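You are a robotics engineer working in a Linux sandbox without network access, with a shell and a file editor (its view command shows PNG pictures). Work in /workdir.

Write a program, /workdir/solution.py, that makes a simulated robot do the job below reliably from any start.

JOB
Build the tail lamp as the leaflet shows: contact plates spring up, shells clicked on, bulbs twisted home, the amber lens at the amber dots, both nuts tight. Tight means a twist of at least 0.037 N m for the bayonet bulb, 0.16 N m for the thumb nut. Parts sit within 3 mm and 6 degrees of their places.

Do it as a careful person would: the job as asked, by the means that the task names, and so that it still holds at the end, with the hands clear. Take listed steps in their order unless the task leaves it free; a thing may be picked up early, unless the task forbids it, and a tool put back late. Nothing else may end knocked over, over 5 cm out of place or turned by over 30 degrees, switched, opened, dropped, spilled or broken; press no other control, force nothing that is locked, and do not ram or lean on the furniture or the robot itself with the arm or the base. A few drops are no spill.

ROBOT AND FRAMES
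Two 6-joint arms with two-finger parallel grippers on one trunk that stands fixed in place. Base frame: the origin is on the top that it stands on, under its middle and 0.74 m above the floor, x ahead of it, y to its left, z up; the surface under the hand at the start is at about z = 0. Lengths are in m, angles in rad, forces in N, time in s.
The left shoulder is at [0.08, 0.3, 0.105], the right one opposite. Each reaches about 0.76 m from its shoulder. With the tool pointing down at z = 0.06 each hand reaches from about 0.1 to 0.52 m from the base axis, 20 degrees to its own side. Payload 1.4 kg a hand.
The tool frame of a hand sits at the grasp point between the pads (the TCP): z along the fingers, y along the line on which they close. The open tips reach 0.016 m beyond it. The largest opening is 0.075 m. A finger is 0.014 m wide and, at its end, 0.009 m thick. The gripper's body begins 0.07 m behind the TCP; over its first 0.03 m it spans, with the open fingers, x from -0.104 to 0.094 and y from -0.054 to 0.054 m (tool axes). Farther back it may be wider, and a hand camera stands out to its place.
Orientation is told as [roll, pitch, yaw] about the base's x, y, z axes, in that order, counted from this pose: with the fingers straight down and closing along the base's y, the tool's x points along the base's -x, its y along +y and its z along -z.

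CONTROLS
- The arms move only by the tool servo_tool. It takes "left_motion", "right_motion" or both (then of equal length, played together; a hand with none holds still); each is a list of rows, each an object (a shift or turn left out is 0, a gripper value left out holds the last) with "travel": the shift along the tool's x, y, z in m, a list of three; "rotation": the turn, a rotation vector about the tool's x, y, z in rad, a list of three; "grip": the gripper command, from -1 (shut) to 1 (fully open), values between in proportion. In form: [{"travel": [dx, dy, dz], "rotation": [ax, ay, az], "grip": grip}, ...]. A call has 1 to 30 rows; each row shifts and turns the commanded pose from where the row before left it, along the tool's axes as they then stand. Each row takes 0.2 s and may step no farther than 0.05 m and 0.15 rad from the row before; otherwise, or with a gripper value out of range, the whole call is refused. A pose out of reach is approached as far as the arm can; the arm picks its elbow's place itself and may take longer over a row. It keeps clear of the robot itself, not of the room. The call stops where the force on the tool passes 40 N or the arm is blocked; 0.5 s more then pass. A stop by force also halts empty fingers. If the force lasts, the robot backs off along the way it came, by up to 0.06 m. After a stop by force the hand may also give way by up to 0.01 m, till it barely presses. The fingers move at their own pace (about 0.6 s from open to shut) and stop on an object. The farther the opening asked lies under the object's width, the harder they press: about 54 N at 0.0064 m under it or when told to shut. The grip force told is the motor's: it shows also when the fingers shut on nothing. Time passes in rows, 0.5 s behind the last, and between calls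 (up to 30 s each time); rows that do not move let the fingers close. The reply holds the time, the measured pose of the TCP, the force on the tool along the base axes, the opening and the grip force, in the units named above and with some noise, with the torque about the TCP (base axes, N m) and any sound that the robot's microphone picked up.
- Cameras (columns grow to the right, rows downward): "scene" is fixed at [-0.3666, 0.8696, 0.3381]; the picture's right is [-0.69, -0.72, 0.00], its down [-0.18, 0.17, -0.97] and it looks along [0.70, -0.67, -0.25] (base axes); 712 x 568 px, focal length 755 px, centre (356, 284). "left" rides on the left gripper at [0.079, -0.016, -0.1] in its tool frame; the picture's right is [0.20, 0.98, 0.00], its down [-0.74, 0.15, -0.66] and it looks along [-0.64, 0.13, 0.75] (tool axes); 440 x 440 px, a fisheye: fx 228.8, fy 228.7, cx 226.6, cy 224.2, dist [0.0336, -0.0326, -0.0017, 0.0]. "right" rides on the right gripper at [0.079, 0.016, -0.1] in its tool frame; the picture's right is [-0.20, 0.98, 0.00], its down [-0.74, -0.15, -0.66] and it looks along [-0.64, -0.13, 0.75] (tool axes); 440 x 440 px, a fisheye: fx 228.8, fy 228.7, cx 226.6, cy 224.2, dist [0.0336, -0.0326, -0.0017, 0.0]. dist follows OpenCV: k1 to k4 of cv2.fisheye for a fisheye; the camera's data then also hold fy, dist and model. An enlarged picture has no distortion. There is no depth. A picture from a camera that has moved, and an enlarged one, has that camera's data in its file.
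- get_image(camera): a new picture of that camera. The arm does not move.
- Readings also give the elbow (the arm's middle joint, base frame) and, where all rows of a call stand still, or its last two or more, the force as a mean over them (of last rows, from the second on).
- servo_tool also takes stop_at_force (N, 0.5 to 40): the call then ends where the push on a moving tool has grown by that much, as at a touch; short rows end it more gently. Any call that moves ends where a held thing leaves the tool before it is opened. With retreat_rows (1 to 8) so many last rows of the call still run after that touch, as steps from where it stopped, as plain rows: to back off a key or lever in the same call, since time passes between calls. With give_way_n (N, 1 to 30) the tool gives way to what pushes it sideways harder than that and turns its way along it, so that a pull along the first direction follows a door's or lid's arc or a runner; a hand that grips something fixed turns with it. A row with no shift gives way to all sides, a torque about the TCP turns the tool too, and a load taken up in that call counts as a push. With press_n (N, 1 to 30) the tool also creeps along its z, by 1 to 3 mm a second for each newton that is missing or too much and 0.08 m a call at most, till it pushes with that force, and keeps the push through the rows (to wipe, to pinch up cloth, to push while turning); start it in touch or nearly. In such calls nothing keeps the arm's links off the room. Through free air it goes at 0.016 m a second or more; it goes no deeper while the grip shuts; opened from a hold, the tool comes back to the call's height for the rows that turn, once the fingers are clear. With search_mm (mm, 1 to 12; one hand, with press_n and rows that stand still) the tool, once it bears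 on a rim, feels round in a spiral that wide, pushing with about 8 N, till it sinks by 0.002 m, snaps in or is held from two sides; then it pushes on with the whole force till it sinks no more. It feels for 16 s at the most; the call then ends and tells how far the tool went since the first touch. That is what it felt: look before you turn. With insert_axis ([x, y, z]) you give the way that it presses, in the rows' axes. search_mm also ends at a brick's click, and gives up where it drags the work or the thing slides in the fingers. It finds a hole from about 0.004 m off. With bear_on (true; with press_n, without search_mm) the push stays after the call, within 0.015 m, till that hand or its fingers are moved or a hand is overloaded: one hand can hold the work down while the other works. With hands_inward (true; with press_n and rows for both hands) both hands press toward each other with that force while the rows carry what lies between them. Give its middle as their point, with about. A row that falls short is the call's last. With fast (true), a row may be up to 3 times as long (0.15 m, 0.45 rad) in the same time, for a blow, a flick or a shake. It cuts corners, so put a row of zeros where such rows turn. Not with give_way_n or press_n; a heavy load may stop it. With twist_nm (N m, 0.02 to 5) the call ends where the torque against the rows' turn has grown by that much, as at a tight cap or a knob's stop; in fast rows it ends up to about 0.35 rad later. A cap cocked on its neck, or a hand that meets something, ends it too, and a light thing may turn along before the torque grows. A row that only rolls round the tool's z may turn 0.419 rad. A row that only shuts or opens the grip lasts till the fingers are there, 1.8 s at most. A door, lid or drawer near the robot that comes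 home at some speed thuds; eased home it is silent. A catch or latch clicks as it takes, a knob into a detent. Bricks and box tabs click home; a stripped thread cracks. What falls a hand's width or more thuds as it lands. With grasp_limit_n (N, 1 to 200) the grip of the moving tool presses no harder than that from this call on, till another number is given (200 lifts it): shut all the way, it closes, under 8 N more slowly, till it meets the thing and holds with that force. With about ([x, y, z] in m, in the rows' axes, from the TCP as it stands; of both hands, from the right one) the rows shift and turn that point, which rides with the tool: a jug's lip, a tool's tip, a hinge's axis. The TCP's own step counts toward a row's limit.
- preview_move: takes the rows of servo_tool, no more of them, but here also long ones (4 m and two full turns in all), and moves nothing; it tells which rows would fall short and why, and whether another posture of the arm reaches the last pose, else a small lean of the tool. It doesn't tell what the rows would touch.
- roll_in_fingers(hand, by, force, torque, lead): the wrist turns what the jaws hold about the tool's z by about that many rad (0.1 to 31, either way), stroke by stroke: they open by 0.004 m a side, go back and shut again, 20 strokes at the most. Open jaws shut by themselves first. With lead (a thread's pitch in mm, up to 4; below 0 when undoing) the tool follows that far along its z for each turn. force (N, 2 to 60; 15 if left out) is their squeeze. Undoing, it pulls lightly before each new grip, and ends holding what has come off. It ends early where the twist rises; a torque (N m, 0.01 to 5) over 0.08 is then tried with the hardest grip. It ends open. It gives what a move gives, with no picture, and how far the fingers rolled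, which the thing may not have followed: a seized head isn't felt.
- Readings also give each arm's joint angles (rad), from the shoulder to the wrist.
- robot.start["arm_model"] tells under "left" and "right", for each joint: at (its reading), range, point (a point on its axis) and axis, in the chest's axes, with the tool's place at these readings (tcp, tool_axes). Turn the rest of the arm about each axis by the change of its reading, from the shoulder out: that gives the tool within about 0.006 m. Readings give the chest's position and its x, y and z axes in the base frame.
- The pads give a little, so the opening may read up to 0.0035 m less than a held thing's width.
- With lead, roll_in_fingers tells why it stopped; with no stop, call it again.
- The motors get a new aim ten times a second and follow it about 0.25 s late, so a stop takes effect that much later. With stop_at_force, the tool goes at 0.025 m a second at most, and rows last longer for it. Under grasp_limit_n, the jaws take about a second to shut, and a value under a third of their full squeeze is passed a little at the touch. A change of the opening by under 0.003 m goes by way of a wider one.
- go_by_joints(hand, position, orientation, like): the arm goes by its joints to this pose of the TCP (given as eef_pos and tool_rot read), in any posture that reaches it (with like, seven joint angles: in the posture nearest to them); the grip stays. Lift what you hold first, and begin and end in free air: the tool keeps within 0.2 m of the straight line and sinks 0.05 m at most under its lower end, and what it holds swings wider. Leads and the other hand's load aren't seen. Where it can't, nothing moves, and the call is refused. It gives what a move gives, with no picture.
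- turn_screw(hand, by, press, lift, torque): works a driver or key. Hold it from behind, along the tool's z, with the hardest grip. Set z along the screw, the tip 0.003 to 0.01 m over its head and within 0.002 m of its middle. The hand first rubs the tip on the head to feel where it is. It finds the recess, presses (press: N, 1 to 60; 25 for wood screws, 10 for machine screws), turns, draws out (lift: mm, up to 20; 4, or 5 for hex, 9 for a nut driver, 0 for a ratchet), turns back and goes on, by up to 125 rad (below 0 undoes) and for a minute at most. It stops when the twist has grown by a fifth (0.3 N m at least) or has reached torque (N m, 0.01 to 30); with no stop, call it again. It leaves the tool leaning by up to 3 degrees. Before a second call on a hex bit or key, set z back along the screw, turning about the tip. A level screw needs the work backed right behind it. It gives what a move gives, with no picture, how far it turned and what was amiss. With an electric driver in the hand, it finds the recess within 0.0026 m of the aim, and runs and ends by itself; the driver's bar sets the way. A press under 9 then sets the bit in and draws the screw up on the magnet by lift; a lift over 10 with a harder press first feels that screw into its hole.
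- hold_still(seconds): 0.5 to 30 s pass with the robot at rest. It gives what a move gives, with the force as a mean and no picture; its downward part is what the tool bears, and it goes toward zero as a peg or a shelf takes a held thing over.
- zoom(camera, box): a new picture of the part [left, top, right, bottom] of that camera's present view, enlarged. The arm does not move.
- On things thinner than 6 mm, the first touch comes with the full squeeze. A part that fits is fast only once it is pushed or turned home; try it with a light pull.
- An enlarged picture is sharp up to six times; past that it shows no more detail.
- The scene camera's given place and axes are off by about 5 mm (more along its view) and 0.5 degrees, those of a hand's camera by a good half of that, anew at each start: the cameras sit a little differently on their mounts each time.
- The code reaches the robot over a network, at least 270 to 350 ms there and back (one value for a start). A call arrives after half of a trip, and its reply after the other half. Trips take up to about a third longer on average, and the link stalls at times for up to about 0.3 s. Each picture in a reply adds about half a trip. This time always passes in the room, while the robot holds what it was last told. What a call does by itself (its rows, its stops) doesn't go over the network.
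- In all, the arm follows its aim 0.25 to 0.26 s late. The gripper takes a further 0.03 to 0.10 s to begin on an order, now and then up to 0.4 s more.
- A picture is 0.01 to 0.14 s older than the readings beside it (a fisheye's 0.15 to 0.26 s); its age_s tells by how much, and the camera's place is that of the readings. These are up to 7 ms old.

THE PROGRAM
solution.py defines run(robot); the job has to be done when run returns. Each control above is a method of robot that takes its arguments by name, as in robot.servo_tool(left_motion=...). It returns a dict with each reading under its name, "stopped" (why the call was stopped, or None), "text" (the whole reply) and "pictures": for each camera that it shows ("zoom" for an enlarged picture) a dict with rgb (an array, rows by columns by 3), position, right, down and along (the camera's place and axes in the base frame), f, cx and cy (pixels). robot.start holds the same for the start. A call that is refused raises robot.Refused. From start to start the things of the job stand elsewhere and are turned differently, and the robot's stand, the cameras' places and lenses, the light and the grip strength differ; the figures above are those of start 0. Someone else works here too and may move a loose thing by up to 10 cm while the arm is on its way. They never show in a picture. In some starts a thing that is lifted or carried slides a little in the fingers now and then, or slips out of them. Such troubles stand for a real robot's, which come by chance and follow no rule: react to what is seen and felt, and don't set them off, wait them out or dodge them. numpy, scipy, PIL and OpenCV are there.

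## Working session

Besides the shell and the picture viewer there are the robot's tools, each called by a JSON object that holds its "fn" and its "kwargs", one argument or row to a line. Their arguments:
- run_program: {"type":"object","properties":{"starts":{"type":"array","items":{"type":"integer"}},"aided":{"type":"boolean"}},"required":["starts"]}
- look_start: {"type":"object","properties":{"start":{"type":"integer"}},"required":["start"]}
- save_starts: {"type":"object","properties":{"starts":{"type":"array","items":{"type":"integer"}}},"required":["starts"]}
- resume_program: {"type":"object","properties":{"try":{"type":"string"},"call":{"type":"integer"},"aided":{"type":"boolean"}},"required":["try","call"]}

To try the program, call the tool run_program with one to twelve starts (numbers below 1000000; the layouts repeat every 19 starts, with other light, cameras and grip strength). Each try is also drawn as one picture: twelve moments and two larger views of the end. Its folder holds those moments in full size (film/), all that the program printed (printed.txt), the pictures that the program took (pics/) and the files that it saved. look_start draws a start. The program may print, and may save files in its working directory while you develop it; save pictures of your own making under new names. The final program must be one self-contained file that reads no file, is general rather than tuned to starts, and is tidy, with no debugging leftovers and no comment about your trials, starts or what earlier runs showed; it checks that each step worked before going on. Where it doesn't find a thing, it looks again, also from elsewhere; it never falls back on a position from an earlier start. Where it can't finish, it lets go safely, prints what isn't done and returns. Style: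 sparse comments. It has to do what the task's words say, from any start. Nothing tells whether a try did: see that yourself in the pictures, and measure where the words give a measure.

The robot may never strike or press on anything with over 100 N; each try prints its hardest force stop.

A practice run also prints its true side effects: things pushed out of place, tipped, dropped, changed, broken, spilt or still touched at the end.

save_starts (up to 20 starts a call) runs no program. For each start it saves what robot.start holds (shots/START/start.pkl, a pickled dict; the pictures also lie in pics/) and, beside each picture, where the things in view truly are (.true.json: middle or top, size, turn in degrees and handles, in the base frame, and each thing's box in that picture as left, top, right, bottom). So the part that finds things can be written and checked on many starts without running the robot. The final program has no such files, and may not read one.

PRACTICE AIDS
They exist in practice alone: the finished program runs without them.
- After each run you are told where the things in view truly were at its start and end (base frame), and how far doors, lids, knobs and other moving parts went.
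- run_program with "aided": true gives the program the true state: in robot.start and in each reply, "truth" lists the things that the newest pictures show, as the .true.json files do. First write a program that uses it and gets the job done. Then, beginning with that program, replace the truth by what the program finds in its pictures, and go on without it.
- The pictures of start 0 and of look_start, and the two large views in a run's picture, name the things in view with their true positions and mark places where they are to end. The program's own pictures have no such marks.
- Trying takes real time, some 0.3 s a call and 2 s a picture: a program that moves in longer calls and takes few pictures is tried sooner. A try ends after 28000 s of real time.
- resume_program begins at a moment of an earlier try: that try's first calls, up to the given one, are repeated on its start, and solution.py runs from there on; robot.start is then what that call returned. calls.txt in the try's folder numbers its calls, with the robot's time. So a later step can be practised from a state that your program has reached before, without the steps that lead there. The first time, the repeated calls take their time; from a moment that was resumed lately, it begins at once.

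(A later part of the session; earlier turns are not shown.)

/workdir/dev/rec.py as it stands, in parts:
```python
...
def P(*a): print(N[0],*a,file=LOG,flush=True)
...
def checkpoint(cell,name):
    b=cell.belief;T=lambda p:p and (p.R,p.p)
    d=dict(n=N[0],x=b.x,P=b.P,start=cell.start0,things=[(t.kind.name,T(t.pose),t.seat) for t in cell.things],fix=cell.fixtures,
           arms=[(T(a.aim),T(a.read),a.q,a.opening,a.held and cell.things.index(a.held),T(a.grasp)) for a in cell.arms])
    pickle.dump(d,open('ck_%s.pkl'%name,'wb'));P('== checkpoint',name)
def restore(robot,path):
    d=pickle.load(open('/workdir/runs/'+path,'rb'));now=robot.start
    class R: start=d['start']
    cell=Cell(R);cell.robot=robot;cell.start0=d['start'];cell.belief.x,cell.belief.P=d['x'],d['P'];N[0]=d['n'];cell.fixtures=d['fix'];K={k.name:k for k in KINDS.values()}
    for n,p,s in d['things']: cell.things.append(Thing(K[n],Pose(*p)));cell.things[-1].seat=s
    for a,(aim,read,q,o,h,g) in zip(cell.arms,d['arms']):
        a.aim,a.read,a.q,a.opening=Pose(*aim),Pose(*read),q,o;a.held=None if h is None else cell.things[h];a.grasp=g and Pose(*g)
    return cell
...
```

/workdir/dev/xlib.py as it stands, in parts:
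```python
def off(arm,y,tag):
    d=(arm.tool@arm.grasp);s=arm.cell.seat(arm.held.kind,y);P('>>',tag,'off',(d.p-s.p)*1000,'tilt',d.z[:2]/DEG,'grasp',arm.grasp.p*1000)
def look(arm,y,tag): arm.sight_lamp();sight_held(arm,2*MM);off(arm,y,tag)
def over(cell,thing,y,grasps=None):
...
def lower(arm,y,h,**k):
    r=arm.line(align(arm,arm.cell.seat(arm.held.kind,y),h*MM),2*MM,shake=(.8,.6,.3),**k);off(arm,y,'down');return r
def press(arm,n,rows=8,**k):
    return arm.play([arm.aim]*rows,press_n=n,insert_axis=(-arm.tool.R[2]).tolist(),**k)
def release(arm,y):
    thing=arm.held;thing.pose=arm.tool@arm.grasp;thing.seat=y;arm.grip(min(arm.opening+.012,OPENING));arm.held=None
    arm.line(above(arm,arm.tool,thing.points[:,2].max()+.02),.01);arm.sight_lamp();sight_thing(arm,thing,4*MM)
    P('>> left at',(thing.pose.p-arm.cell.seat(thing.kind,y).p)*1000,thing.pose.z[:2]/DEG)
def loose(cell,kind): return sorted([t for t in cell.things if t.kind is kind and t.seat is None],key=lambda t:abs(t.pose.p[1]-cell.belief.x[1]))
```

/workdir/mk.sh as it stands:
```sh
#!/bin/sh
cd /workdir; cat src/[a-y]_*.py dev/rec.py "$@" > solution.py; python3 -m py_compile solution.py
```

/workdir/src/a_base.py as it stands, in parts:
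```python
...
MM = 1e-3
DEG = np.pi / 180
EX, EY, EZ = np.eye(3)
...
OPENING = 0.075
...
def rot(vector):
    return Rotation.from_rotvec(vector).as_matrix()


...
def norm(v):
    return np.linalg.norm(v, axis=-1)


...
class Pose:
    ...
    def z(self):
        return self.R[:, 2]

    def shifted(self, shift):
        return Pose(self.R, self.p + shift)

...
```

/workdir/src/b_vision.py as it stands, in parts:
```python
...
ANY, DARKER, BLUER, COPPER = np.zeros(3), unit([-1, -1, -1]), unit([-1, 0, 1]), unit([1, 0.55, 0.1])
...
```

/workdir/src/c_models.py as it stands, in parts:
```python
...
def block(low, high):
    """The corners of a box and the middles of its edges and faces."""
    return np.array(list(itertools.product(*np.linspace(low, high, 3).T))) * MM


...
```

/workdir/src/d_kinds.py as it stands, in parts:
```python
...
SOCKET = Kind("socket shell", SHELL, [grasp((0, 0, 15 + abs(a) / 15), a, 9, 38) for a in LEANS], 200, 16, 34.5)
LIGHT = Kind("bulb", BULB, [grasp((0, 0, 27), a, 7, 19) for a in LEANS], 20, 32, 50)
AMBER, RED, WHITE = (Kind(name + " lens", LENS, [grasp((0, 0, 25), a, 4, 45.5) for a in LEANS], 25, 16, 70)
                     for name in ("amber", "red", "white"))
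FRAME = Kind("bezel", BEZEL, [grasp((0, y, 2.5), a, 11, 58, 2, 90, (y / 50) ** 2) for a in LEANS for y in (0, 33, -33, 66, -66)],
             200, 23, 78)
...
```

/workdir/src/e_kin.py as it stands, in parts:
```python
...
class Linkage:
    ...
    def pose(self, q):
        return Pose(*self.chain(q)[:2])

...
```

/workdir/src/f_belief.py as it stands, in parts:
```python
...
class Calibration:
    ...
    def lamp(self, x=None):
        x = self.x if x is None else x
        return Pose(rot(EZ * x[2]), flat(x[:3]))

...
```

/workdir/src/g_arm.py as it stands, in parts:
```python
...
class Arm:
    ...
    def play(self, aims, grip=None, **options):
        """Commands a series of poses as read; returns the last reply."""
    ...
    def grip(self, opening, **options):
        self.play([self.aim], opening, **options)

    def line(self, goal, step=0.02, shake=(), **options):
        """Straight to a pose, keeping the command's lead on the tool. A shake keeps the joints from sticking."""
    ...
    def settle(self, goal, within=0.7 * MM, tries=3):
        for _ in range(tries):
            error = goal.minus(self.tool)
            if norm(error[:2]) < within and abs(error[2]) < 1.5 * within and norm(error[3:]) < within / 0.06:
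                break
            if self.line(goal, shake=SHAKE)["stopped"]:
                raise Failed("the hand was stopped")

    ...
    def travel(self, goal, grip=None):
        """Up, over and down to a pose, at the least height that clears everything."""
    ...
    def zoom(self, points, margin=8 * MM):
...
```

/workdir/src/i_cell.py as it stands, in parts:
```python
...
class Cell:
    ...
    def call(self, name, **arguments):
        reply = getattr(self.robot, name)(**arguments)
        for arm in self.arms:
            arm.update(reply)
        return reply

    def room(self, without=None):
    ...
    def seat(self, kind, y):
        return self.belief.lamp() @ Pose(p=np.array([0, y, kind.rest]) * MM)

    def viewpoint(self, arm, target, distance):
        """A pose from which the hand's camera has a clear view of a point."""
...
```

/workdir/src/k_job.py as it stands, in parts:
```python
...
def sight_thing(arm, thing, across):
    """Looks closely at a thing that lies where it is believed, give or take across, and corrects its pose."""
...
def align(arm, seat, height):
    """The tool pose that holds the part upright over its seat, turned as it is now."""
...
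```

View /workdir/start0/pics/000_scene.png

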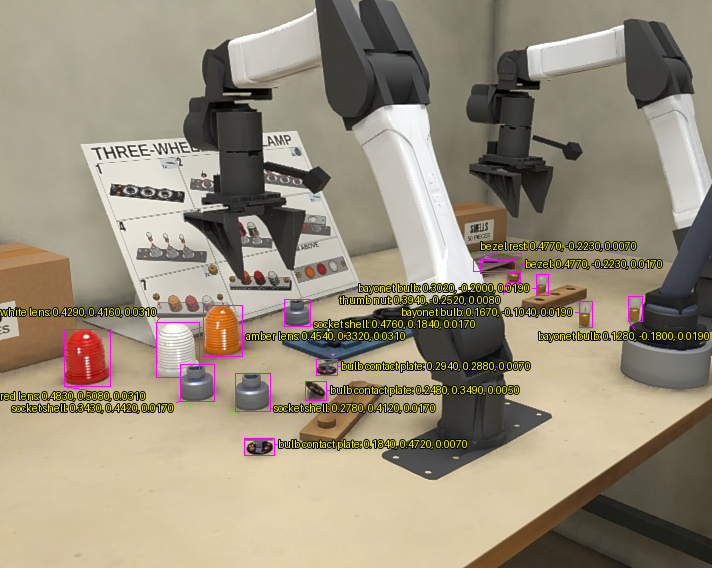

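```bash
cd /workdir && cat >> dev/xlib.py <<'EOF'
def T(arm,y,tag=''):
    r=arm.cell.call('get_image',camera=arm.hand);s=arm.cell.belief.lamp()([0,y*MM,0]);tr=r.get('truth') or []
    if isinstance(tr,dict): tr=tr['things']
    P('   TRUE',tag,[(t['name'].split()[-1],*np.round(np.array(t['centre'])*1000).astype(int).tolist(),t['yaw'],t['tilt']) for t in tr if norm((np.array(t['centre'])-s)[:2])<.025])
def nudge(arm,d,rows=3,**k):
    return arm.play([arm.aim.shifted(np.array(d)*MM*(i+1)/rows) for i in range(rows)]+[arm.aim.shifted(np.array(d)*MM)]*2,**k)
def spin(arm,a,**k):
    n=int(abs(a)/.14)+1;r=arm.play([arm.aim@Pose(rot(EZ*a*(i+1)/n)) for i in range(n)],**k);P('   torque',np.array(r[arm.hand+'_ft_torque'])*1000,'roll',arm.q[5]/DEG);return r
EOF
cat > dev/x6.py <<'EOF'
START=12
def run(robot):
    cell=restore(robot,'012_start12/ck_shell0.pkl');y=0
    thing=[t for t in cell.things if t.kind is SOCKET and t.seat==0][0]
    arm=min(cell.arms,key=lambda a:norm(a.tool.p-thing.pose.p));room=cell.room(thing)
    tool=Pose(arm.tool.R,thing.pose([0,0,.024]));P('lean',np.arccos(-tool.z[2])/DEG)
    arm.line(tool.shifted(EZ*.01));arm.settle(tool);arm.grip(0);T(arm,y,'gripped')
    for i in range(12):
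        r=nudge(arm,[0,0,2])
        if 'pop' in r['text']: break
    T(arm,y,'pulled');arm.line(tool,.003);T(arm,y,'back')
    for i in range(10):
        r=nudge(arm,[0,0,-1.5])
        if 'snap' in r['text']: break
    T(arm,y,'pushed');arm.play([arm.read]*2)
    for ax in (EX,EY):
        for i in range(6):
            r=nudge(arm,ax*2)
            if 'pop' in r['text']: break
        T(arm,y,'side');nudge(arm,-ax*2*(i+1));press(arm,10);T(arm,y,'pressed')
    for i in range(3):
        spin(arm,.2);T(arm,y,'twisted')
    arm.grip(.06);T(arm,y,'open')
EOF
./mk.sh dev/xlib.py dev/x6.py
```

```text
(no output)
```

{"fn": "resume_program", "kwargs": {
  "try": "012_start12",
  "call": 141,
  "aided": true
}}

```text
start 12: the program ran to its end; ended at 320 s after 61 calls; force stops 0; side effects: tail back is still touched; picture: runs/014_start12/film.png
truly, at the start (base frame, m): bulb contact plate middle [0.31, 0.156, 0.007], turned -74.0 degrees; bulb contact plate middle [0.204, 0.115, 0.007], turned -71.0 degrees; bulb contact plate middle [0.247, -0.059, 0.007], turned 132.0 degrees; amber lens middle [0.478, -0.062, 0.031], turned 63.0 degrees; red lens middle [0.491, 0.249, 0.031], turned 111.0 degrees; white lens middle [0.459, 0.03, 0.031], turned -15.0 degrees; bezel middle [0.493, -0.535, 0.017], turned -90.0 degrees; socket shell middle [0.372, 0.262, 0.017], turned 43.0 degrees; bayonet bulb middle [0.224, -0.294, 0.019], turned -67.0 degrees; socket shell middle [0.372, 0.146, 0.017], turned 67.0 degrees; bayonet bulb middle [0.236, -0.445, 0.024], turned 94.0 degrees; socket shell middle [0.378, 0.035, 0.017], turned 118.0 degrees; bayonet bulb middle [0.076, -0.471, 0.019], turned 151.0 degrees; thumb nut middle [0.404, -0.409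, 0.008], turned -3.0 degrees; thumb nut middle [0.313, -0.481, 0.008], turned -180.0 degrees; tail lamp back middle [0.36, -0.2, 0.022], turned -90.0 degrees
truly, at the end (base frame, m): bulb contact plate middle [0.341, -0.254, 0.034], turned -96.0 degrees; bulb contact plate middle [0.356, -0.123, 0.034], turned -69.0 degrees; bulb contact plate middle [0.348, -0.188, 0.034], turned 99.0 degrees; amber lens middle [0.478, -0.062, 0.031], turned 63.0 degrees; white lens middle [0.459, 0.03, 0.031], turned -15.0 degrees; bezel middle [0.493, -0.535, 0.017], turned -90.0 degrees; socket shell middle [0.372, 0.262, 0.017], turned 43.0 degrees; bayonet bulb middle [0.224, -0.294, 0.019], turned -67.0 degrees; bayonet bulb middle [0.236, -0.445, 0.024], turned 94.0 degrees; socket shell middle [0.348, -0.189, 0.04], turned -49.0 degrees; bayonet bulb middle [0.076, -0.471, 0.019], turned 151.0 degrees; thumb nut middle [0.404, -0.409, 0.008], turned -3.0 degrees; thumb nut middle [0.313, -0.481, 0.008], turned -180.0 degrees; tail lamp back middle [0.348, -0.189, 0.03], turned -97.0 degrees; plate board middle [0.193, -0.026, 0.009], turned -68.0 degrees; bulb block middle [0.236, -0.445, 0.009], turned -86.0 degrees
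```

```bash
cd /workdir && cat runs/014_start12/log.txt | cut -c1-200 | sed 's/insert_axis.*]}//' 
```

```text
141 lean 1.1882331838369506
142   servo r 1 t219 [ 353.7 -206.2   53.5] F [0 0 0] w48.0   
143   servo r 8 t222 [ 357.2 -203.5   40.1] F [ 0 -2  6] w47.8   
144   servo r 8 t224 [ 356.9 -203.5   39.9] F [4 0 9] w47.8   
145   servo r 8 t227 [ 357.2 -203.9   39.6] F [-4 -2  7] w47.7   
146   servo r 1 t228 [ 356.9 -203.6   39.6] F [-4 -3  7] w35.8   
147    TRUE gripped [('plate', 359, -199, 27, 105.0, 0), ('shell', 359, -199, 33, -16.0, 1), ('back', 359, -199, 22, -90.0, 0)]
148   servo r 5 t231 [ 357.  -203.7   40. ] F [-4 -3  3] w35.8   
149   servo r 5 t233 [ 357.1 -203.8   40.6] F [-7 -4 -1] w35.8   
150   servo r 5 t235 [ 357.4 -203.9   41.7] F [-6 -4 -2] w35.8   
151   servo r 5 t237 [ 358.4 -203.9   43.3] F [-6 -3 -4] w35.8   
152   servo r 5 t239 [ 358.1 -203.8   45. ] F [-1 -1 -5] w35.8   
153   servo r 5 t240 [ 358.2 -204.2   46.5] F [ 4  1 -3] w35.8   
154   servo r 5 t242 [ 358.5 -203.9   48.2] F [-2 -1 -6] w35.8   
155   servo r 5 t244 [ 358.  -203.6   49.2] F [ 2  0 -4] w35.8   
156   servo r 5 t246 [ 359.9 -203.    52.1] F [ 0  0 -4] w35.8   
157   servo r 5 t248 [ 360.2 -202.6   53. ] F [ 0  0 -6] w35.8   
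158   servo r 5 t250 [ 360.7 -203.2   55.2] F [ 1  1 -5] w35.8   
159   servo r 5 t252 [ 360.3 -203.1   57.4] F [ 0  0 -6] w35.8   
160    TRUE pulled [('plate', 363, -198, 43, 105.0, 1), ('shell', 364, -198, 49, -17.0, 1), ('back', 364, -198, 38, -90.0, 1)]
161   servo r 7 t255 [ 355.5 -202.8   46.4] F [ 1  0 10] w35.8   
162    TRUE back [('plate', 358, -197, 34, 105.0, 0), ('shell', 358, -197, 40, -17.0, 0), ('back', 358, -197, 29, -90.0, 0)]
163   servo r 5 t258 [ 355.4 -202.7   46.1] F [ 1  0 12] w35.8   
164   servo r 5 t260 [ 355.3 -202.4   45.9] F [ 3  0 15] w35.8   
165   servo r 5 t261 [ 354.9 -202.3   45.4] F [ 4  1 20] w35.8   
166   servo r 5 t263 [ 354.3 -202.6   44.8] F [ 3  2 22] w35.8   
167   servo r 5 t265 [ 353.5 -203.4   44.1] F [ 3  2 22] w35.8   
168   servo r 5 t267 [ 353.1 -203.6   43.6] F [ 6  1 26] w35.8   
169   servo r 5 t269 [ 353.1 -203.6   43.8] F [ 5  1 27] w35.8   
170   servo r 5 t271 [ 353.  -203.4   42.7] F [ 3  1 28] w35.8   
171   servo r 5 t273 [ 352.6 -203.6   41.6] F [ 5  1 30] w35.8   
172   servo r 5 t275 [ 352.2 -203.1   40.3] F [ 1  1 28] w35.8   
173    TRUE pushed [('plate', 357, -197, 34, 105.0, 0), ('shell', 358, -197, 40, -17.0, 0), ('back', 357, -197, 29, -90.0, 0)]
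174   servo r 2 t277 [ 352.1 -202.8   41.1] F [ 1 -1 27] w35.8   
175   servo r 5 t279 [ 352.7 -203.6   40.3] F [ 0 -1 28] w35.8   
176   servo r 5 t281 [ 353.  -203.1   40.9] F [ 0  0 27] w35.8   
177   servo r 5 t282 [ 353.2 -203.5   40.8] F [ 0  0 28] w35.8   
178   servo r 5 t284 [ 353.6 -203.7   41.3] F [-1  0 29] w35.8   
179   servo r 5 t286 [ 353.8 -203.3   41.6] F [ 0  0 27] w35.8   
180   servo r 5 t288 [ 354.6 -203.4   42.5] F [-1 -1 27] w35.8   
181    TRUE side [('plate', 358, -197, 34, 105.0, 3), ('shell', 358, -197, 39, -17.0, 3), ('back', 358, -197, 29, -90.0, 3)]
182   servo r 5 t291 [ 351.9 -202.6   40.5] F [ 3  0 28] w36.0   
183   servo r 8 t294 [ 354.6 -201.8   45.3] F [-3 -2  9] w36.0 {'press_n': 10, '  
184    TRUE pressed [('plate', 357, -197, 34, 105.0, 1), ('shell', 357, -197, 40, -17.0, 1), ('back', 357, -197, 29, -90.0, 1)]
185   servo r 5 t296 [ 354.5 -201.3   45.3] F [-3 -4 10] w36.0   
186   servo r 5 t298 [ 354.1 -201.    45.5] F [-2 -6 12] w36.0   
187   servo r 5 t300 [ 354.  -199.7   45.6] F [-1 -4  9] w36.0   
188   servo r 5 t302 [ 353.8 -197.6   45.5] F [-3 -7  8] w36.0   
189   servo r 5 t304 [ 353.6 -195.9   45.6] F [-3 -7  7] w36.0   
190   servo r 5 t306 [ 353.8 -193.6   45.5] F [-5 -6  6] w36.0   
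191    TRUE side [('plate', 356, -190, 34, 105.0, 0), ('shell', 356, -190, 40, -17.0, 0), ('back', 356, -190, 29, -90.0, 0)]
192   servo r 5 t308 [ 354.2 -198.2   45.3] F [ 3  6 13] w36.0   
193   servo r 8 t311 [ 354.3 -198.6   45.7] F [-1  4  8] w36.0 {'press_n': 10, '  
194    TRUE pressed [('plate', 356, -191, 34, 105.0, 2), ('shell', 356, -191, 40, -18.0, 2), ('back', 356, -191, 29, -90.0, 2)]
195   servo r 2 t313 [ 355.1 -199.8   45.9] F [3 2 7] w36.0   ['heard: pop']
195    torque [-70.  70. 180.] roll 9.137081969925248
196    TRUE twisted [('plate', 356, -192, 34, 104.0, 2), ('shell', 357, -192, 40, -27.0, 2), ('back', 356, -192, 29, -91.0, 2)]
197   servo r 2 t315 [ 349.2 -201.2   46.3] F [4 1 8] w36.0   ['heard: pop']
197    torque [ 50.  50. 280.] roll 18.472548056853764
198    TRUE twisted [('plate', 350, -194, 34, 100.0, 4), ('shell', 351, -194, 40, -38.0, 4), ('back', 350, -194, 30, -95.0, 4)]
199   servo r 2 t316 [ 346.2 -201.3   46.2] F [3 3 9] w36.0   ['heard: snap']
199    torque [-230.   60.  740.] roll 27.020986336405457
200    TRUE twisted [('plate', 347, -193, 35, 98.0, 5), ('shell', 348, -194, 40, -49.0, 5), ('back', 347, -194, 30, -97.0, 5)]
201   servo r 1 t319 [ 346.1 -201.4   46.4] F [2 0 8] w59.9   
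202    TRUE open [('plate', 348, -188, 34, 99.0, 3), ('shell', 348, -189, 40, -49.0, 3), ('back', 348, -189, 30, -97.0, 3)]
```

```bash
cd /workdir
cat > dev/x7.py <<'EOF'
START=12
def run(robot):
    cell=restore(robot,'013_start12/ck_over_bulb_0.pkl');y=0;arm=cell.arms[1]
    T(arm,y,'over');arm.line(align(arm,cell.seat(LIGHT,y),.020),shake=(.6,.5,.3));T(arm,y,'over');off(arm,y,'')
    for i in range(12):
        r=nudge(arm,[0,0,-1.7],2);T(arm,y,'down')
    checkpoint(cell,'in')
    for i in range(12):
        spin(arm,.12);T(arm,y,'spin')
    checkpoint(cell,'spun')
    for i in range(5):
        r=nudge(arm,[0,0,2],2);T(arm,y,'up')
EOF
./mk.sh dev/xlib.py dev/x7.py
```

```text
(no output)
```

{"fn": "resume_program", "kwargs": {
  "try": "013_start12",
  "call": 159,
  "aided": true
}}

```text
start 12: the program ran to its end; ended at 314 s after 61 calls; force stops 0; side effects: tail bulb0 is still touched; picture: runs/015_start12/film.png
truly, at the start (base frame, m): bulb contact plate middle [0.31, 0.156, 0.007], turned -74.0 degrees; bulb contact plate middle [0.204, 0.115, 0.007], turned -71.0 degrees; bulb contact plate middle [0.247, -0.059, 0.007], turned 132.0 degrees; amber lens middle [0.478, -0.062, 0.031], turned 63.0 degrees; red lens middle [0.491, 0.249, 0.031], turned 111.0 degrees; white lens middle [0.459, 0.03, 0.031], turned -15.0 degrees; bezel middle [0.493, -0.535, 0.017], turned -90.0 degrees; socket shell middle [0.372, 0.262, 0.017], turned 43.0 degrees; bayonet bulb middle [0.224, -0.294, 0.019], turned -67.0 degrees; socket shell middle [0.372, 0.146, 0.017], turned 67.0 degrees; bayonet bulb middle [0.236, -0.445, 0.024], turned 94.0 degrees; socket shell middle [0.378, 0.035, 0.017], turned 118.0 degrees; bayonet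 bulb middle [0.076, -0.471, 0.019], turned 151.0 degrees; thumb nut middle [0.404, -0.409, 0.008], turned -3.0 degrees; thumb nut middle [0.313, -0.481, 0.008], turned -180.0 degrees; tail lamp back middle [0.36, -0.2, 0.022], turned -90.0 degrees
truly, at the end (base frame, m): bulb contact plate middle [0.36, -0.266, 0.03], turned -89.0 degrees; bulb contact plate middle [0.361, -0.134, 0.029], turned -60.0 degrees; amber lens middle [0.478, -0.062, 0.031], turned 63.0 degrees; white lens middle [0.459, 0.03, 0.031], turned -15.0 degrees; bezel middle [0.493, -0.535, 0.017], turned -90.0 degrees; socket shell middle [0.372, 0.262, 0.017], turned 43.0 degrees; bayonet bulb middle [0.362, -0.2, 0.056], turned -96.0 degrees; bayonet bulb middle [0.236, -0.445, 0.024], turned 94.0 degrees; socket shell middle [0.361, -0.2, 0.035], turned -22.0 degrees; bayonet bulb middle [0.076, -0.471, 0.019], turned 151.0 degrees; thumb nut middle [0.404, -0.409, 0.008], turned -3.0 degrees; thumb nut middle [0.313, -0.481, 0.008], turned -180.0 degrees; tail lamp back middle [0.361, -0.2, 0.025], turned -90.0 degrees; plate board middle [0.193, -0.026, 0.009], turned -68.0 degrees; leaflet middle [0.63, -0.156, 0.133], turned -89.0 degrees; bulb block middle [0.236, -0.445, 0.009], turned -86.0 degrees
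```

```bash
cd /workdir && cat > lg.sh <<'EOF'
#!/bin/sh
# lg.sh RUN [grep -v pattern]
sed -e "s/, 'insert_axis.*]}/}/" -e "s/[(',]//g" -e 's/  */ /g' -e 's/\.0 / /g' runs/$1*/log.txt | cut -c1-190
EOF
chmod +x lg.sh; ./lg.sh 015
```

```text
160 TRUE over [plate 359 -199 27 105 0) bulb 359 -199 71 -16 3) shell 359 -199 33 -16 0) back 359 -199 22 -90 0)]
161 servo r 4 t253 [ 358.8 -204.4 83.6] F [-6 -3 -2] w17.4 
162 TRUE over [plate 359 -199 27 105 0) bulb 360 -199 70 -16 3) shell 359 -199 33 -16 0) back 359 -199 22 -90 0)]
162 >> off [ 0.3 0.4 20.4] tilt [-0. -0.1] grasp [-0.5 -0.4 31.3]
163 servo r 4 t255 [ 358.4 -204.5 82.9] F [0 0 3] w17.4 
164 TRUE down [plate 359 -199 27 105 0) bulb 359 -199 69 -16 4) shell 359 -199 33 -16 0) back 359 -199 22 -90 0)]
165 servo r 4 t257 [ 358.8 -204.8 82.2] F [-1 0 1] w17.4 
166 TRUE down [plate 359 -199 27 105 0) bulb 360 -199 69 -16 4) shell 359 -199 33 -16 0) back 359 -199 22 -90 0)]
167 servo r 4 t260 [ 359.1 -204.1 81. ] F [0 0 2] w17.4 
168 TRUE down [plate 359 -199 27 105 0) bulb 360 -198 68 -16 3) shell 359 -199 33 -16 0) back 359 -199 22 -90 0)]
169 servo r 4 t262 [ 359.3 -204.2 78.8] F [-1 -1 3] w17.4 
170 TRUE down [plate 359 -199 27 105 0) bulb 361 -198 66 -16 3) shell 359 -199 33 -16 0) back 359 -199 22 -90 0)]
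171 servo r 4 t264 [ 358.4 -204.4 77.1] F [0 0 2] w17.4 
172 TRUE down [bulb 360 -199 64 -16 4) shell 359 -199 33 -16 0) back 359 -199 22 -90 0)]
173 servo r 4 t267 [ 358.6 -204.6 76.8] F [-3 -2 3] w17.4 
174 TRUE down [bulb 360 -199 64 -16 4) shell 359 -199 33 -16 0) back 359 -199 22 -90 0)]
175 servo r 4 t269 [ 359.4 -204.9 74.2] F [0 1 2] w17.4 
176 TRUE down [bulb 361 -199 61 -16 4) shell 359 -199 33 -16 0) back 359 -199 22 -90 0)]
177 servo r 4 t271 [ 359.1 -204.6 72.9] F [-1 0 2] w17.4 
178 TRUE down [bulb 361 -199 60 -16 4) shell 359 -199 33 -16 0) back 359 -199 22 -90 0)]
179 servo r 4 t274 [ 359.1 -204.3 71.4] F [1 0 2] w17.4 
180 TRUE down [bulb 360 -199 58 -16 4) shell 359 -199 33 -16 0) back 359 -199 22 -90 0)]
181 servo r 4 t276 [ 358.9 -204.1 69.6] F [2 0 2] w17.4 
182 TRUE down [bulb 360 -199 56 -16 4) shell 359 -199 33 -16 0) back 359 -199 22 -90 0)]
183 servo r 4 t278 [ 358.4 -204.7 68.7] F [-1 0 2] w17.4 
184 TRUE down [bulb 360 -199 55 -17 1) shell 360 -199 33 -16 1) back 360 -199 23 -90 1)]
185 servo r 4 t280 [ 358.1 -204.8 68. ] F [1 1 8] w17.4 
186 TRUE down [bulb 360 -200 55 -17 0) shell 360 -199 33 -16 0) back 360 -199 22 -90 0)]
186 == checkpoint in
187 servo r 1 t282 [ 358.1 -205. 67.6] F [-2 -1 6] w17.4 
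187 torque [140. 0. 10.] roll 4.990490923519598
188 TRUE spin [bulb 360 -199 55 -22 0) shell 360 -199 33 -16 0) back 360 -199 22 -90 0)]
189 servo r 1 t284 [ 358. -205.3 67.5] F [5 2 7] w17.4 
189 torque [60. 10. 70.] roll 11.129351146472704
190 TRUE spin [bulb 360 -199 55 -29 0) shell 360 -199 33 -16 0) back 360 -199 22 -90 0)]
191 servo r 1 t286 [ 357.7 -205.3 67.2] F [ 6 0 10] w17.4 
191 torque [-30. 60. 80.] roll 17.399327105849636
192 TRUE spin [bulb 360 -199 55 -37 0) shell 360 -199 33 -16 0) back 360 -199 22 -90 0)]
193 servo r 1 t287 [ 357.8 -204.6 67.1] F [5 0 8] w17.4 
193 torque [100. -20. 60.] roll 23.24382505932702
194 TRUE spin [bulb 360 -199 54 -43 0) shell 360 -199 33 -16 0) back 360 -199 22 -90 0)]
195 servo r 1 t289 [ 357.4 -204.7 66.9] F [5 0 7] w17.4 
195 torque [130. 70. 20.] roll 29.33841020224772
196 TRUE spin [bulb 360 -199 54 -50 0) shell 360 -199 33 -16 0) back 360 -199 22 -90 0)]
197 servo r 1 t291 [ 357.4 -204.9 67. ] F [4 0 7] w17.6 
197 torque [ 180. -130. 90.] roll 35.09257152879007
198 TRUE spin [bulb 360 -199 54 -57 0) shell 360 -199 33 -16 0) back 360 -199 22 -90 0)]
199 servo r 1 t292 [ 357.1 -204.9 66.7] F [ 3 -2 7] w17.6 
199 torque [ 300. -150. 130.] roll 41.11604637792866
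200 TRUE spin [bulb 360 -199 54 -63 0) shell 360 -199 33 -16 0) back 360 -199 22 -90 0)]
201 servo r 1 t294 [ 356.6 -204.8 66.4] F [ 4 -2 8] w17.6 
201 torque [ 280. -180. 170.] roll 47.20668174942462
202 TRUE spin [bulb 360 -199 54 -69 0) shell 360 -199 33 -17 0) back 360 -199 22 -90 0)]
203 servo r 1 t296 [ 356.5 -204.9 66.3] F [ 2 -1 6] w17.6 
203 torque [ 260. -220. 180.] roll 53.4787488763583
204 TRUE spin [bulb 360 -199 54 -76 1) shell 360 -199 33 -18 0) back 360 -199 22 -90 0)]
205 servo r 1 t298 [ 356.2 -204.8 66.5] F [ 3 -1 8] w17.6 
205 torque [ 180. -220. 200.] roll 59.74750080148614
206 TRUE spin [bulb 360 -199 54 -82 1) shell 360 -199 33 -20 0) back 360 -199 22 -90 0)]
207 servo r 1 t299 [ 356. -204.8 66.5] F [ 3 -3 8] w17.6 
207 torque [ 250. -200. 160.] roll 66.19930001455543
208 TRUE spin [bulb 360 -199 53 -89 1) shell 360 -199 33 -21 0) back 360 -199 22 -90 0)]
209 servo r 1 t301 [ 355.7 -204.8 66.2] F [ 2 -2 10] w17.6 
209 torque [ 100. -250. 200.] roll 72.84445159752676
210 TRUE spin [bulb 360 -199 53 -95 1) shell 360 -199 33 -22 0) back 360 -199 22 -90 0)]
210 == checkpoint spun
211 servo r 4 t304 [ 355.8 -204.9 66.6] F [ 2 -1 5] w17.6 
212 TRUE up [bulb 360 -199 53 -95 0) shell 360 -199 33 -22 0) back 360 -199 22 -90 0)]
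213 servo r 4 t306 [ 356.2 -205.1 67.2] F [-3 -3 0] w17.6 
214 TRUE up [bulb 360 -199 53 -95 1) shell 360 -199 33 -22 0) back 360 -199 23 -90 0)]
215 servo r 4 t308 [ 357.1 -205. 67.8] F [-4 -2 -4] w17.6 
216 TRUE up [bulb 361 -199 54 -96 1) shell 361 -199 33 -22 1) back 361 -199 23 -90 1)]
217 servo r 4 t310 [ 357.6 -205.8 69.1] F [-4 -1 -4] w17.5 
218 TRUE up [bulb 361 -200 55 -96 1) shell 361 -200 34 -22 1) back 361 -200 24 -90 1)]
219 servo r 4 t313 [ 357.6 -205.2 70.4] F [-1 -1 -5] w17.5 
220 TRUE up [bulb 362 -200 56 -96 1) shell 361 -200 35 -22 1) back 361 -200 25 -90 1)]
```

```bash
cd /workdir
cat > dev/x8.py <<'EOF'
START=12
def run(robot):
    cell=restore(robot,'015_start12/ck_spun.pkl');y=0;arm=cell.arms[1]
    for i in range(5):
        spin(arm,.14);T(arm,y,'spin')
    arm.grip(.03);T(arm,y,'open');spin(arm,-2.4);arm.settle(Pose(arm.tool.R,cell.seat(LIGHT,0)([.0005,0,.0355])));arm.grip(0);T(arm,y,'shut')
    for i in range(12):
        spin(arm,.14);T(arm,y,'spin')
    arm.grip(.03);T(arm,y,'open')
EOF
./mk.sh dev/xlib.py dev/x8.py
```

```text
(no output)
```

{"fn": "resume_program", "kwargs": {
  "try": "015_start12",
  "call": 210,
  "aided": true
}}

```text
start 12: the program ran to its end; ended at 353 s after 44 calls; force stops 0; side effects: none; picture: runs/016_start12/film.png
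truly, at the start (base frame, m): bulb contact plate middle [0.31, 0.156, 0.007], turned -74.0 degrees; bulb contact plate middle [0.204, 0.115, 0.007], turned -71.0 degrees; bulb contact plate middle [0.247, -0.059, 0.007], turned 132.0 degrees; amber lens middle [0.478, -0.062, 0.031], turned 63.0 degrees; red lens middle [0.491, 0.249, 0.031], turned 111.0 degrees; white lens middle [0.459, 0.03, 0.031], turned -15.0 degrees; bezel middle [0.493, -0.535, 0.017], turned -90.0 degrees; socket shell middle [0.372, 0.262, 0.017], turned 43.0 degrees; bayonet bulb middle [0.224, -0.294, 0.019], turned -67.0 degrees; socket shell middle [0.372, 0.146, 0.017], turned 67.0 degrees; bayonet bulb middle [0.236, -0.445, 0.024], turned 94.0 degrees; socket shell middle [0.378, 0.035, 0.017], turned 118.0 degrees; bayonet bulb middle [0.076, -0.471, 0.019], turned 151.0 degrees; thumb nut middle [0.404, -0.409, 0.008], turned -3.0 degrees; thumb nut middle [0.313, -0.481, 0.008], turned -180.0 degrees; tail lamp back middle [0.36, -0.2, 0.022], turned -90.0 degrees
truly, at the end (base frame, m): bulb contact plate middle [0.36, -0.265, 0.027], turned -90.0 degrees; bulb contact plate middle [0.36, -0.134, 0.027], turned -61.0 degrees; amber lens middle [0.478, -0.062, 0.031], turned 63.0 degrees; white lens middle [0.459, 0.03, 0.031], turned -15.0 degrees; bezel middle [0.493, -0.535, 0.017], turned -90.0 degrees; socket shell middle [0.372, 0.262, 0.017], turned 43.0 degrees; bayonet bulb middle [0.36, -0.199, 0.053], turned -107.0 degrees; bayonet bulb middle [0.236, -0.445, 0.024], turned 94.0 degrees; socket shell middle [0.36, -0.199, 0.033], turned -25.0 degrees; bayonet bulb middle [0.076, -0.471, 0.019], turned 151.0 degrees; thumb nut middle [0.404, -0.409, 0.008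], turned -3.0 degrees; thumb nut middle [0.313, -0.481, 0.008], turned -180.0 degrees; tail lamp back middle [0.36, -0.199, 0.022], turned -90.0 degrees; plate board middle [0.193, -0.026, 0.009], turned -68.0 degrees; leaflet middle [0.63, -0.156, 0.133], turned -89.0 degrees; bulb block middle [0.236, -0.445, 0.009], turned -86.0 degrees
```

```bash
cd /workdir && ./lg.sh 016 | sed 's/back 360 -199 22 -90 0)//'
```

```text
211 servo r 2 t302 [ 355.3 -204.8 66.1] F [ 2 -3 10] w17.5 
211 torque [ 110. -250. 230.] roll 80.63636247217457
212 TRUE spin [bulb 360 -199 53 -101 1) shell 359 -199 33 -23 0) back 359 -199 22 -90 0)]
213 servo r 2 t304 [ 355.2 -204.9 66.1] F [ 2 -1 11] w17.2 
213 torque [ 70. -290. 230.] roll 88.9415487230476
214 TRUE spin [bulb 360 -199 53 -106 0) shell 360 -199 33 -24 0) ]
215 servo r 2 t306 [ 355. -203.8 65.9] F [ 2 -2 10] w17.2 
215 torque [ -40. -220. 220.] roll 96.81487964421592
216 TRUE spin [bulb 360 -199 53 -106 0) shell 360 -199 33 -25 0) ]
217 servo r 2 t308 [ 355.3 -203. 66.1] F [ 0 -1 10] w17.2 
217 torque [ -20. -200. 280.] roll 104.85740177255116
218 TRUE spin [bulb 360 -199 53 -107 0) shell 360 -199 33 -25 0) ]
219 servo r 2 t310 [ 355.8 -202.1 66. ] F [ 1 -1 10] w17.3 
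219 torque [-100. -210. 230.] roll 113.5578102655937
220 TRUE spin [bulb 360 -199 53 -107 0) shell 360 -199 33 -25 0) ]
221 servo r 1 t313 [ 354.2 -201.2 67.5] F [0 0 1] w29.4 
222 TRUE open [bulb 360 -199 53 -106 0) shell 360 -199 33 -24 0) ]
223 servo r 18 t318 [ 360.3 -203.9 64.2] F [1 0 0] w29.4 
223 torque [-30. -30. -40.] roll -11.589446928045641
224 servo r 8 t321 [ 357. -206.1 67.4] F [6 2 0] w29.4 
225 servo r 8 t323 [ 358.7 -204.2 68.8] F [-5 -1 -1] w29.4 
226 servo r 8 t326 [ 355.9 -204.9 66.4] F [-5 -2 -2] w29.4 
227 servo r 1 t328 [ 356.5 -205.7 67.2] F [-4 -1 0] w17.3 
228 TRUE shut [bulb 360 -200 53 -106 0) shell 360 -200 33 -25 0) back 360 -200 23 -90 0)]
229 servo r 2 t330 [ 357.1 -206. 67.3] F [-3 -1 0] w17.3 
229 torque [-10. -20. 300.] roll -6.751678780546198
230 TRUE spin [bulb 360 -200 53 -107 0) shell 360 -200 33 -25 0) back 360 -200 22 -90 0)]
231 servo r 2 t332 [ 357.7 -205.1 67.3] F [-7 -2 0] w17.3 
231 torque [100. -60. 170.] roll 0.5269188626048575
232 TRUE spin [bulb 360 -199 53 -107 0) shell 360 -199 33 -25 0) ]
233 servo r 2 t333 [ 357.5 -205. 67.4] F [ 3 -1 2] w17.2 
233 torque [160. -20. 170.] roll 7.963691772532092
234 TRUE spin [bulb 360 -199 53 -107 0) shell 360 -199 33 -25 0) ]
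235 servo r 2 t335 [ 357.2 -205.4 67.4] F [4 0 1] w17.1 
235 torque [100. -10. 160.] roll 14.970743632379667
236 TRUE spin [bulb 360 -199 53 -107 0) shell 360 -199 33 -25 0) ]
237 servo r 2 t337 [ 356.7 -205.7 67.4] F [6 1 4] w17.2 
237 torque [ 70. -60. 320.] roll 21.435834282970436
238 TRUE spin [bulb 360 -199 53 -107 0) shell 360 -199 33 -25 0) ]
239 servo r 2 t339 [ 355.5 -205. 67. ] F [7 0 4] w17.3 
239 torque [140. -50. 210.] roll 28.74603973205353
240 TRUE spin [bulb 360 -199 53 -107 0) shell 360 -199 33 -25 0) ]
241 servo r 2 t341 [ 355. -205. 67.2] F [5 0 5] w17.3 
241 torque [140. -80. 200.] roll 36.27773381619673
242 TRUE spin [bulb 360 -199 53 -107 0) shell 360 -199 33 -25 0) ]
243 servo r 2 t343 [ 354.6 -204.5 67.2] F [5 1 5] w17.2 
243 torque [130. -50. 250.] roll 43.45105908640919
244 TRUE spin [bulb 360 -199 53 -107 0) shell 360 -199 33 -25 0) ]
245 servo r 2 t345 [ 354. -204.1 67.4] F [6 2 4] w17.5 
245 torque [ 60. -20. 240.] roll 50.63035951871576
246 TRUE spin [bulb 360 -199 53 -107 0) shell 360 -199 33 -25 0) ]
247 servo r 2 t347 [ 354. -203.4 67.4] F [5 1 3] w17.4 
247 torque [100. -30. 210.] roll 58.08985993336555
248 TRUE spin [bulb 360 -199 53 -107 0) shell 360 -199 33 -25 0) ]
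249 servo r 2 t349 [ 353.8 -202.3 67.4] F [ 4 -1 5] w17.4 
249 torque [ 190. -140. 150.] roll 66.3663025480071
250 TRUE spin [bulb 360 -199 53 -107 0) shell 360 -199 33 -25 0) ]
251 servo r 2 t350 [ 353.9 -202.1 67.2] F [4 1 7] w17.4 
251 torque [ 50. -130. 250.] roll 73.12250232937059
252 TRUE spin [bulb 360 -199 53 -107 0) shell 360 -199 33 -25 0) ]
253 servo r 1 t352 [ 355.4 -202.4 66.2] F [0 0 1] w30.5 
254 TRUE open [bulb 360 -199 53 -107 0) shell 360 -199 33 -25 0) ]
```

```bash
cd /workdir
python3 - <<'EOF'
import re
s=open('/workdir/dev/rec.py').read()
s=s.replace("    return r\nCell.call=_c","    elif 'heard' in r['text']: P('  pic',[l for l in r['text'].split('\\n') if 'heard' in l])\n    return r\nCell.call=_c")
open('/workdir/dev/rec.py','w').write(s)
EOF
cat > dev/x9.py <<'EOF'
START=12
def run(robot):
    cell=restore(robot,'015_start12/ck_spun.pkl');y=0;arm=cell.arms[1]
    arm.grip(.03);spin(arm,-1.2);release(arm,y)
    arm=over(cell,loose(cell,AMBER)[0],y);T(arm,y,'over')
    for h in (40,25,12,5,2): lower(arm,y,h);T(arm,y)
    for i in range(3): nudge(arm,[0,0,-1.5]);T(arm,y)
    press(arm,8);T(arm,y,'pressed')
    for i in range(4): nudge(arm,[0,0,2]);T(arm,y,'up')
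    nudge(arm,[0,0,-8]);T(arm,y);release(arm,y);T(arm,y);checkpoint(cell,'lens')
    b=loose(cell,FRAME)[0]
    for d in (.1,.05):
        arm.travel(cell.viewpoint(arm,b.middle,d),OPENING);arm.look();arm.zoom(b.points);sight_thing(arm,b,.015)
        for k in (-1,1): arm.zoom(b.pose(block((-29,k*60,0),(29,k*138,5))))
    checkpoint(cell,'bezelseen')
EOF
./mk.sh dev/xlib.py dev/x9.py
```

```text
(no output)
```

{"fn": "resume_program", "kwargs": {
  "try": "015_start12",
  "call": 210,
  "aided": true
}}

```text
start 12: the program ran to its end; ended at 398 s after 69 calls; force stops 0; side effects: none; picture: runs/017_start12/film.png
truly, at the start (base frame, m): bulb contact plate middle [0.31, 0.156, 0.007], turned -74.0 degrees; bulb contact plate middle [0.204, 0.115, 0.007], turned -71.0 degrees; bulb contact plate middle [0.247, -0.059, 0.007], turned 132.0 degrees; amber lens middle [0.478, -0.062, 0.031], turned 63.0 degrees; red lens middle [0.491, 0.249, 0.031], turned 111.0 degrees; white lens middle [0.459, 0.03, 0.031], turned -15.0 degrees; bezel middle [0.493, -0.535, 0.017], turned -90.0 degrees; socket shell middle [0.372, 0.262, 0.017], turned 43.0 degrees; bayonet bulb middle [0.224, -0.294, 0.019], turned -67.0 degrees; socket shell middle [0.372, 0.146, 0.017], turned 67.0 degrees; bayonet bulb middle [0.236, -0.445, 0.024], turned 94.0 degrees; socket shell middle [0.378, 0.035, 0.017], turned 118.0 degrees; bayonet bulb middle [0.076, -0.471, 0.019], turned 151.0 degrees; thumb nut middle [0.404, -0.409, 0.008], turned -3.0 degrees; thumb nut middle [0.313, -0.481, 0.008], turned -180.0 degrees; tail lamp back middle [0.36, -0.2, 0.022], turned -90.0 degrees
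truly, at the end (base frame, m): bulb contact plate middle [0.36, -0.265, 0.027], turned -89.0 degrees; bulb contact plate middle [0.36, -0.134, 0.027], turned -60.0 degrees; amber lens middle [0.361, -0.199, 0.047], turned 44.0 degrees; white lens middle [0.459, 0.03, 0.031], turned -15.0 degrees; bezel middle [0.493, -0.535, 0.017], turned -90.0 degrees; socket shell middle [0.372, 0.262, 0.017], turned 43.0 degrees; bayonet bulb middle [0.076, -0.471, 0.019], turned 151.0 degrees; thumb nut middle [0.404, -0.409, 0.008], turned -3.0 degrees; thumb nut middle [0.313, -0.481, 0.008], turned -180.0 degrees; bezel rest middle [0.493, -0.535, 0.007], turned -90.0 degrees; taped shell carton middle [0.655, -0.72, 0.043], turned -95.0 degrees; bulb block middle [0.236, -0.445, 0.009], turned -86.0 degrees; tail lamp back middle [0.361, -0.199, 0.022], turned -90.0 degrees; leaflet middle [0.63, -0.156, 0.133], turned -89.0 degrees
```

```bash
cd /workdir && ./lg.sh 017 | sed 's/back 360 -199 22 -90 0)//; s/bulb 360 -199 53 -9. .) shell 360 -199 33 -2. .)//'
```

```text
211 servo r 1 t302 [ 352. -205.7 66.8] F [ 2 -1 11] w29.3 
212 servo r 9 t305 [ 361.7 -202.7 65.2] F [-7 -1 -2] w29.5 
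212 torque [-30. 0. -50.] roll 14.372252065437898
213 servo r 1 t306 [ 361.5 -204.3 65.1] F [-6 -1 -2] w41.6 
214 servo r 5 t308 [ 361.9 -203.7 103.2] F [ 1 0 -2] w41.6 
215 fit Lamp 0.90 310 [ 356.2 -204.2 0.6] d [-0.8 0.7 0.6 0. 0.1 0.1]
216 fit bulb 0.56 84 [ 358. -205.4 34.5] d [-2.4 -2.4 0.6 0.1 -0. -0. ]
216 >> left at [ 0.9 -0.5 2.5] [-0.5 1. ]
216 move amber lens 1.12100504657653 right 0.0695 20.000000000000046
217 servo r 8 t313 [478.9 -63.3 93.6] F [-7 -5 -2] w69.4 
218 fit lens 0.72 99 [479.6 -68.6 5.4] d [ 1.6 -6.6 5.4 0.5 -0.5 -0. ]
219 servo r 3 t316 [475.5 -70.1 38.3] F [8 6 0] w69.4 
220 fit lens 0.78 109 [479.5 -70.1 6.4] d [-0. -1.5 1. -0.1 -0.4 -0.1]
221 servo r 1 t318 [478.3 -70.4 36.4] F [8 4 1] w69.4 
222 servo r 1 t320 [479.8 -70.5 37.1] F [-2 -1 1] w44.7 {grasp_limit_n: 25} 
223 servo r 3 t322 [483. -69.7 56.7] F [ 0 1 -3] w44.7 
224 fit lens 0.79 89 [480.7 -70.2 25.6] d [-1.6 -1.1 -2.7 -0.8 -0.3 -0. ]
225 servo r 10 t326 [ 358.6 -204.4 105.4] F [4 1 2] w44.7 
226 fit Lamp 0.81 265 [ 359.2 -205.7 -0.2] d [ 2.1 -0.9 -0.2 -0.1 -0.2 -0.4]
227 fit lens 0.74 84 [ 356.8 -202.2 75. ] d [ 0.1 0. -0.1 -0. -0.4 -0. ]
227 >> first off [-0.3 2.5 59. ] tilt [-0. -0.2] grasp [11.3 -0.1 29.4]
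228 servo r 8 t330 [ 359.2 -204.9 104.5] F [5 2 2] w44.7 
229 fit Lamp 0.84 276 [ 356.6 -204.1 -0.3] d [-0.5 0.6 -0.3 0. 0.1 0.3]
230 fit lens 0.81 91 [ 358.6 -205. 73.3] d [ 0.1 0.1 -0.2 0.4 0. 0. ]
230 >> second off [ 1.5 -0.3 57.3] tilt [-0.3 -0.3] grasp [11.2 -0. 29.6]
231 servo r 8 t334 [ 360.1 -205.2 105.7] F [-3 -1 -1] w44.7 
232 servo r 8 t336 [ 358.6 -205. 104.4] F [5 2 1] w44.7 
233 servo r 8 t339 [ 356.7 -205.3 104.3] F [5 2 1] w44.7 
233 >> settled off [-0.9 -0.5 56.7] tilt [0. 0.] grasp [11.2 -0. 29.6]
233 == checkpoint over_lens_0
234 TRUE over [lens 361 -200 102 44 1)  ]
235 servo r 12 t343 [ 356.8 -205.7 87.6] F [0 0 0] w44.7 
235 >> down off [-1. -1. 40.] tilt [0.2 0.1] grasp [11.2 -0. 29.6]
236 TRUE [lens 360 -200 86 44 1)  ]
237 servo r 11 t347 [ 357.1 -204.2 72.7] F [-1 0 0] w44.7 
237 >> down off [-0.6 0.7 25.1] tilt [ 0. -0.1] grasp [11.2 -0. 29.6]
238 TRUE [lens 360 -199 72 44 1)  ]
239 servo r 10 t350 [ 357.9 -204.9 59.1] F [ 0 1 -2] w44.7 
239 >> down off [ 0.2 -0.1 11.4] tilt [ 0. -0.] grasp [11.2 -0. 29.6]
240 TRUE [lens 361 -199 57 44 1)  ]
241 servo r 7 t353 [ 357.5 -204.5 53.3] F [-5 -1 -1] w44.7 
241 >> down off [-0.2 0.3 5.6] tilt [0.1 0. ] grasp [11.2 -0. 29.6]
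242 TRUE [lens 361 -199 51 44 1)  ]
243 servo r 5 t356 [ 358. -205.1 49.6] F [-4 0 0] w44.7 
243 >> down off [ 0.3 -0.3 2. ] tilt [ 0. -0.] grasp [11.2 -0. 29.6]
244 TRUE [lens 361 -199 48 44 1)  ]
245 servo r 5 t358 [ 358. -205.4 48.8] F [-2 1 2] w44.7 
246 TRUE [lens 361 -199 47 44 1)  ]
247 servo r 5 t361 [ 358. -205.7 48.2] F [0 3 7] w44.7 
248 TRUE [lens 362 -199 47 44 1)  ]
249 servo r 5 t363 [ 357.9 -205.3 47.9] F [ 1 0 12] w44.7 
250 TRUE [lens 362 -199 47 44 1) bulb 361 -199 53 -95 0) shell 361 -199 33 -21 0) back 361 -199 22 -90 0)]
251 servo r 8 t366 [ 357.8 -205.2 47.8] F [ 1 0 10] w44.7 {press_n: 8} 
252 TRUE pressed [lens 362 -199 47 44 1) bulb 361 -199 53 -95 0) shell 361 -199 33 -22 0) back 361 -199 22 -90 0)]
253 servo r 5 t369 [ 357.8 -205. 47.9] F [-1 0 8] w44.7 
254 TRUE up [lens 362 -199 47 44 1) bulb 361 -199 53 -95 0) shell 361 -199 33 -22 0) back 361 -199 22 -90 0)]
255 servo r 5 t371 [ 358.1 -205. 48.4] F [-4 -1 1] w44.7 
256 TRUE up [lens 362 -199 47 44 1) bulb 361 -199 53 -95 0) shell 361 -199 33 -22 0) back 361 -199 22 -90 0)]
257 servo r 5 t374 [ 358.2 -204.7 49.6] F [ 0 0 -2] w44.7 
258 TRUE up [lens 362 -199 48 44 1) bulb 361 -199 53 -95 0) shell 361 -199 33 -22 0) back 361 -199 22 -90 0)]
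259 servo r 5 t376 [ 358.5 -205.3 50.6] F [-3 0 -3] w44.7 
260 TRUE up [lens 362 -199 49 44 1) bulb 361 -199 53 -95 0) shell 361 -199 33 -22 0) back 361 -199 22 -90 0)]
261 servo r 5 t379 [ 358. -205.9 48.1] F [ 0 0 10] w44.7 
262 TRUE [lens 362 -200 47 44 1) bulb 361 -199 53 -95 0) shell 361 -199 33 -22 0) back 361 -199 22 -90 0)]
263 servo r 1 t381 [ 358.3 -205.2 45.9] F [-1 0 2] w56.6 
264 servo r 8 t384 [ 361.5 -203.9 112.2] F [ 0 0 -3] w56.6 
265 fit Lamp 0.88 295 [ 358.2 -204.6 0.6] d [ 1.1 0.1 0.6 0. -0.1 -0.1]
266 fit lens 0.53 72 [ 357.5 -204.7 15.9] d [ 0.2 1.1 -0.5 0.1 -0.1 0. ]
266 >> left at [ 0.5 0. -0.1] [-0. -0.1]
267 TRUE [lens 361 -199 47 44 0) bulb 361 -199 53 -95 0) shell 361 -199 33 -22 0) back 361 -199 22 -90 0)]
267 == checkpoint lens
268 servo r 12 t390 [ 478.8 -527.3 114.3] F [-10 5 -4] w74.7 
271 fit Bezel 0.86 255 [ 484.8 -543.4 18.4] d [-8.2 -8.4 4.4 -0.4 -0.3 -0.3]
274 servo r 4 t395 [ 474.1 -536.3 68.8] F [ 3 -1 2] w74.7 
277 fit Bezel 0.83 224 [ 482.9 -544.9 19.9] d [-1.9 -1.5 1.5 -0.5 0.1 -0.2]
279 == checkpoint bezelseen
```

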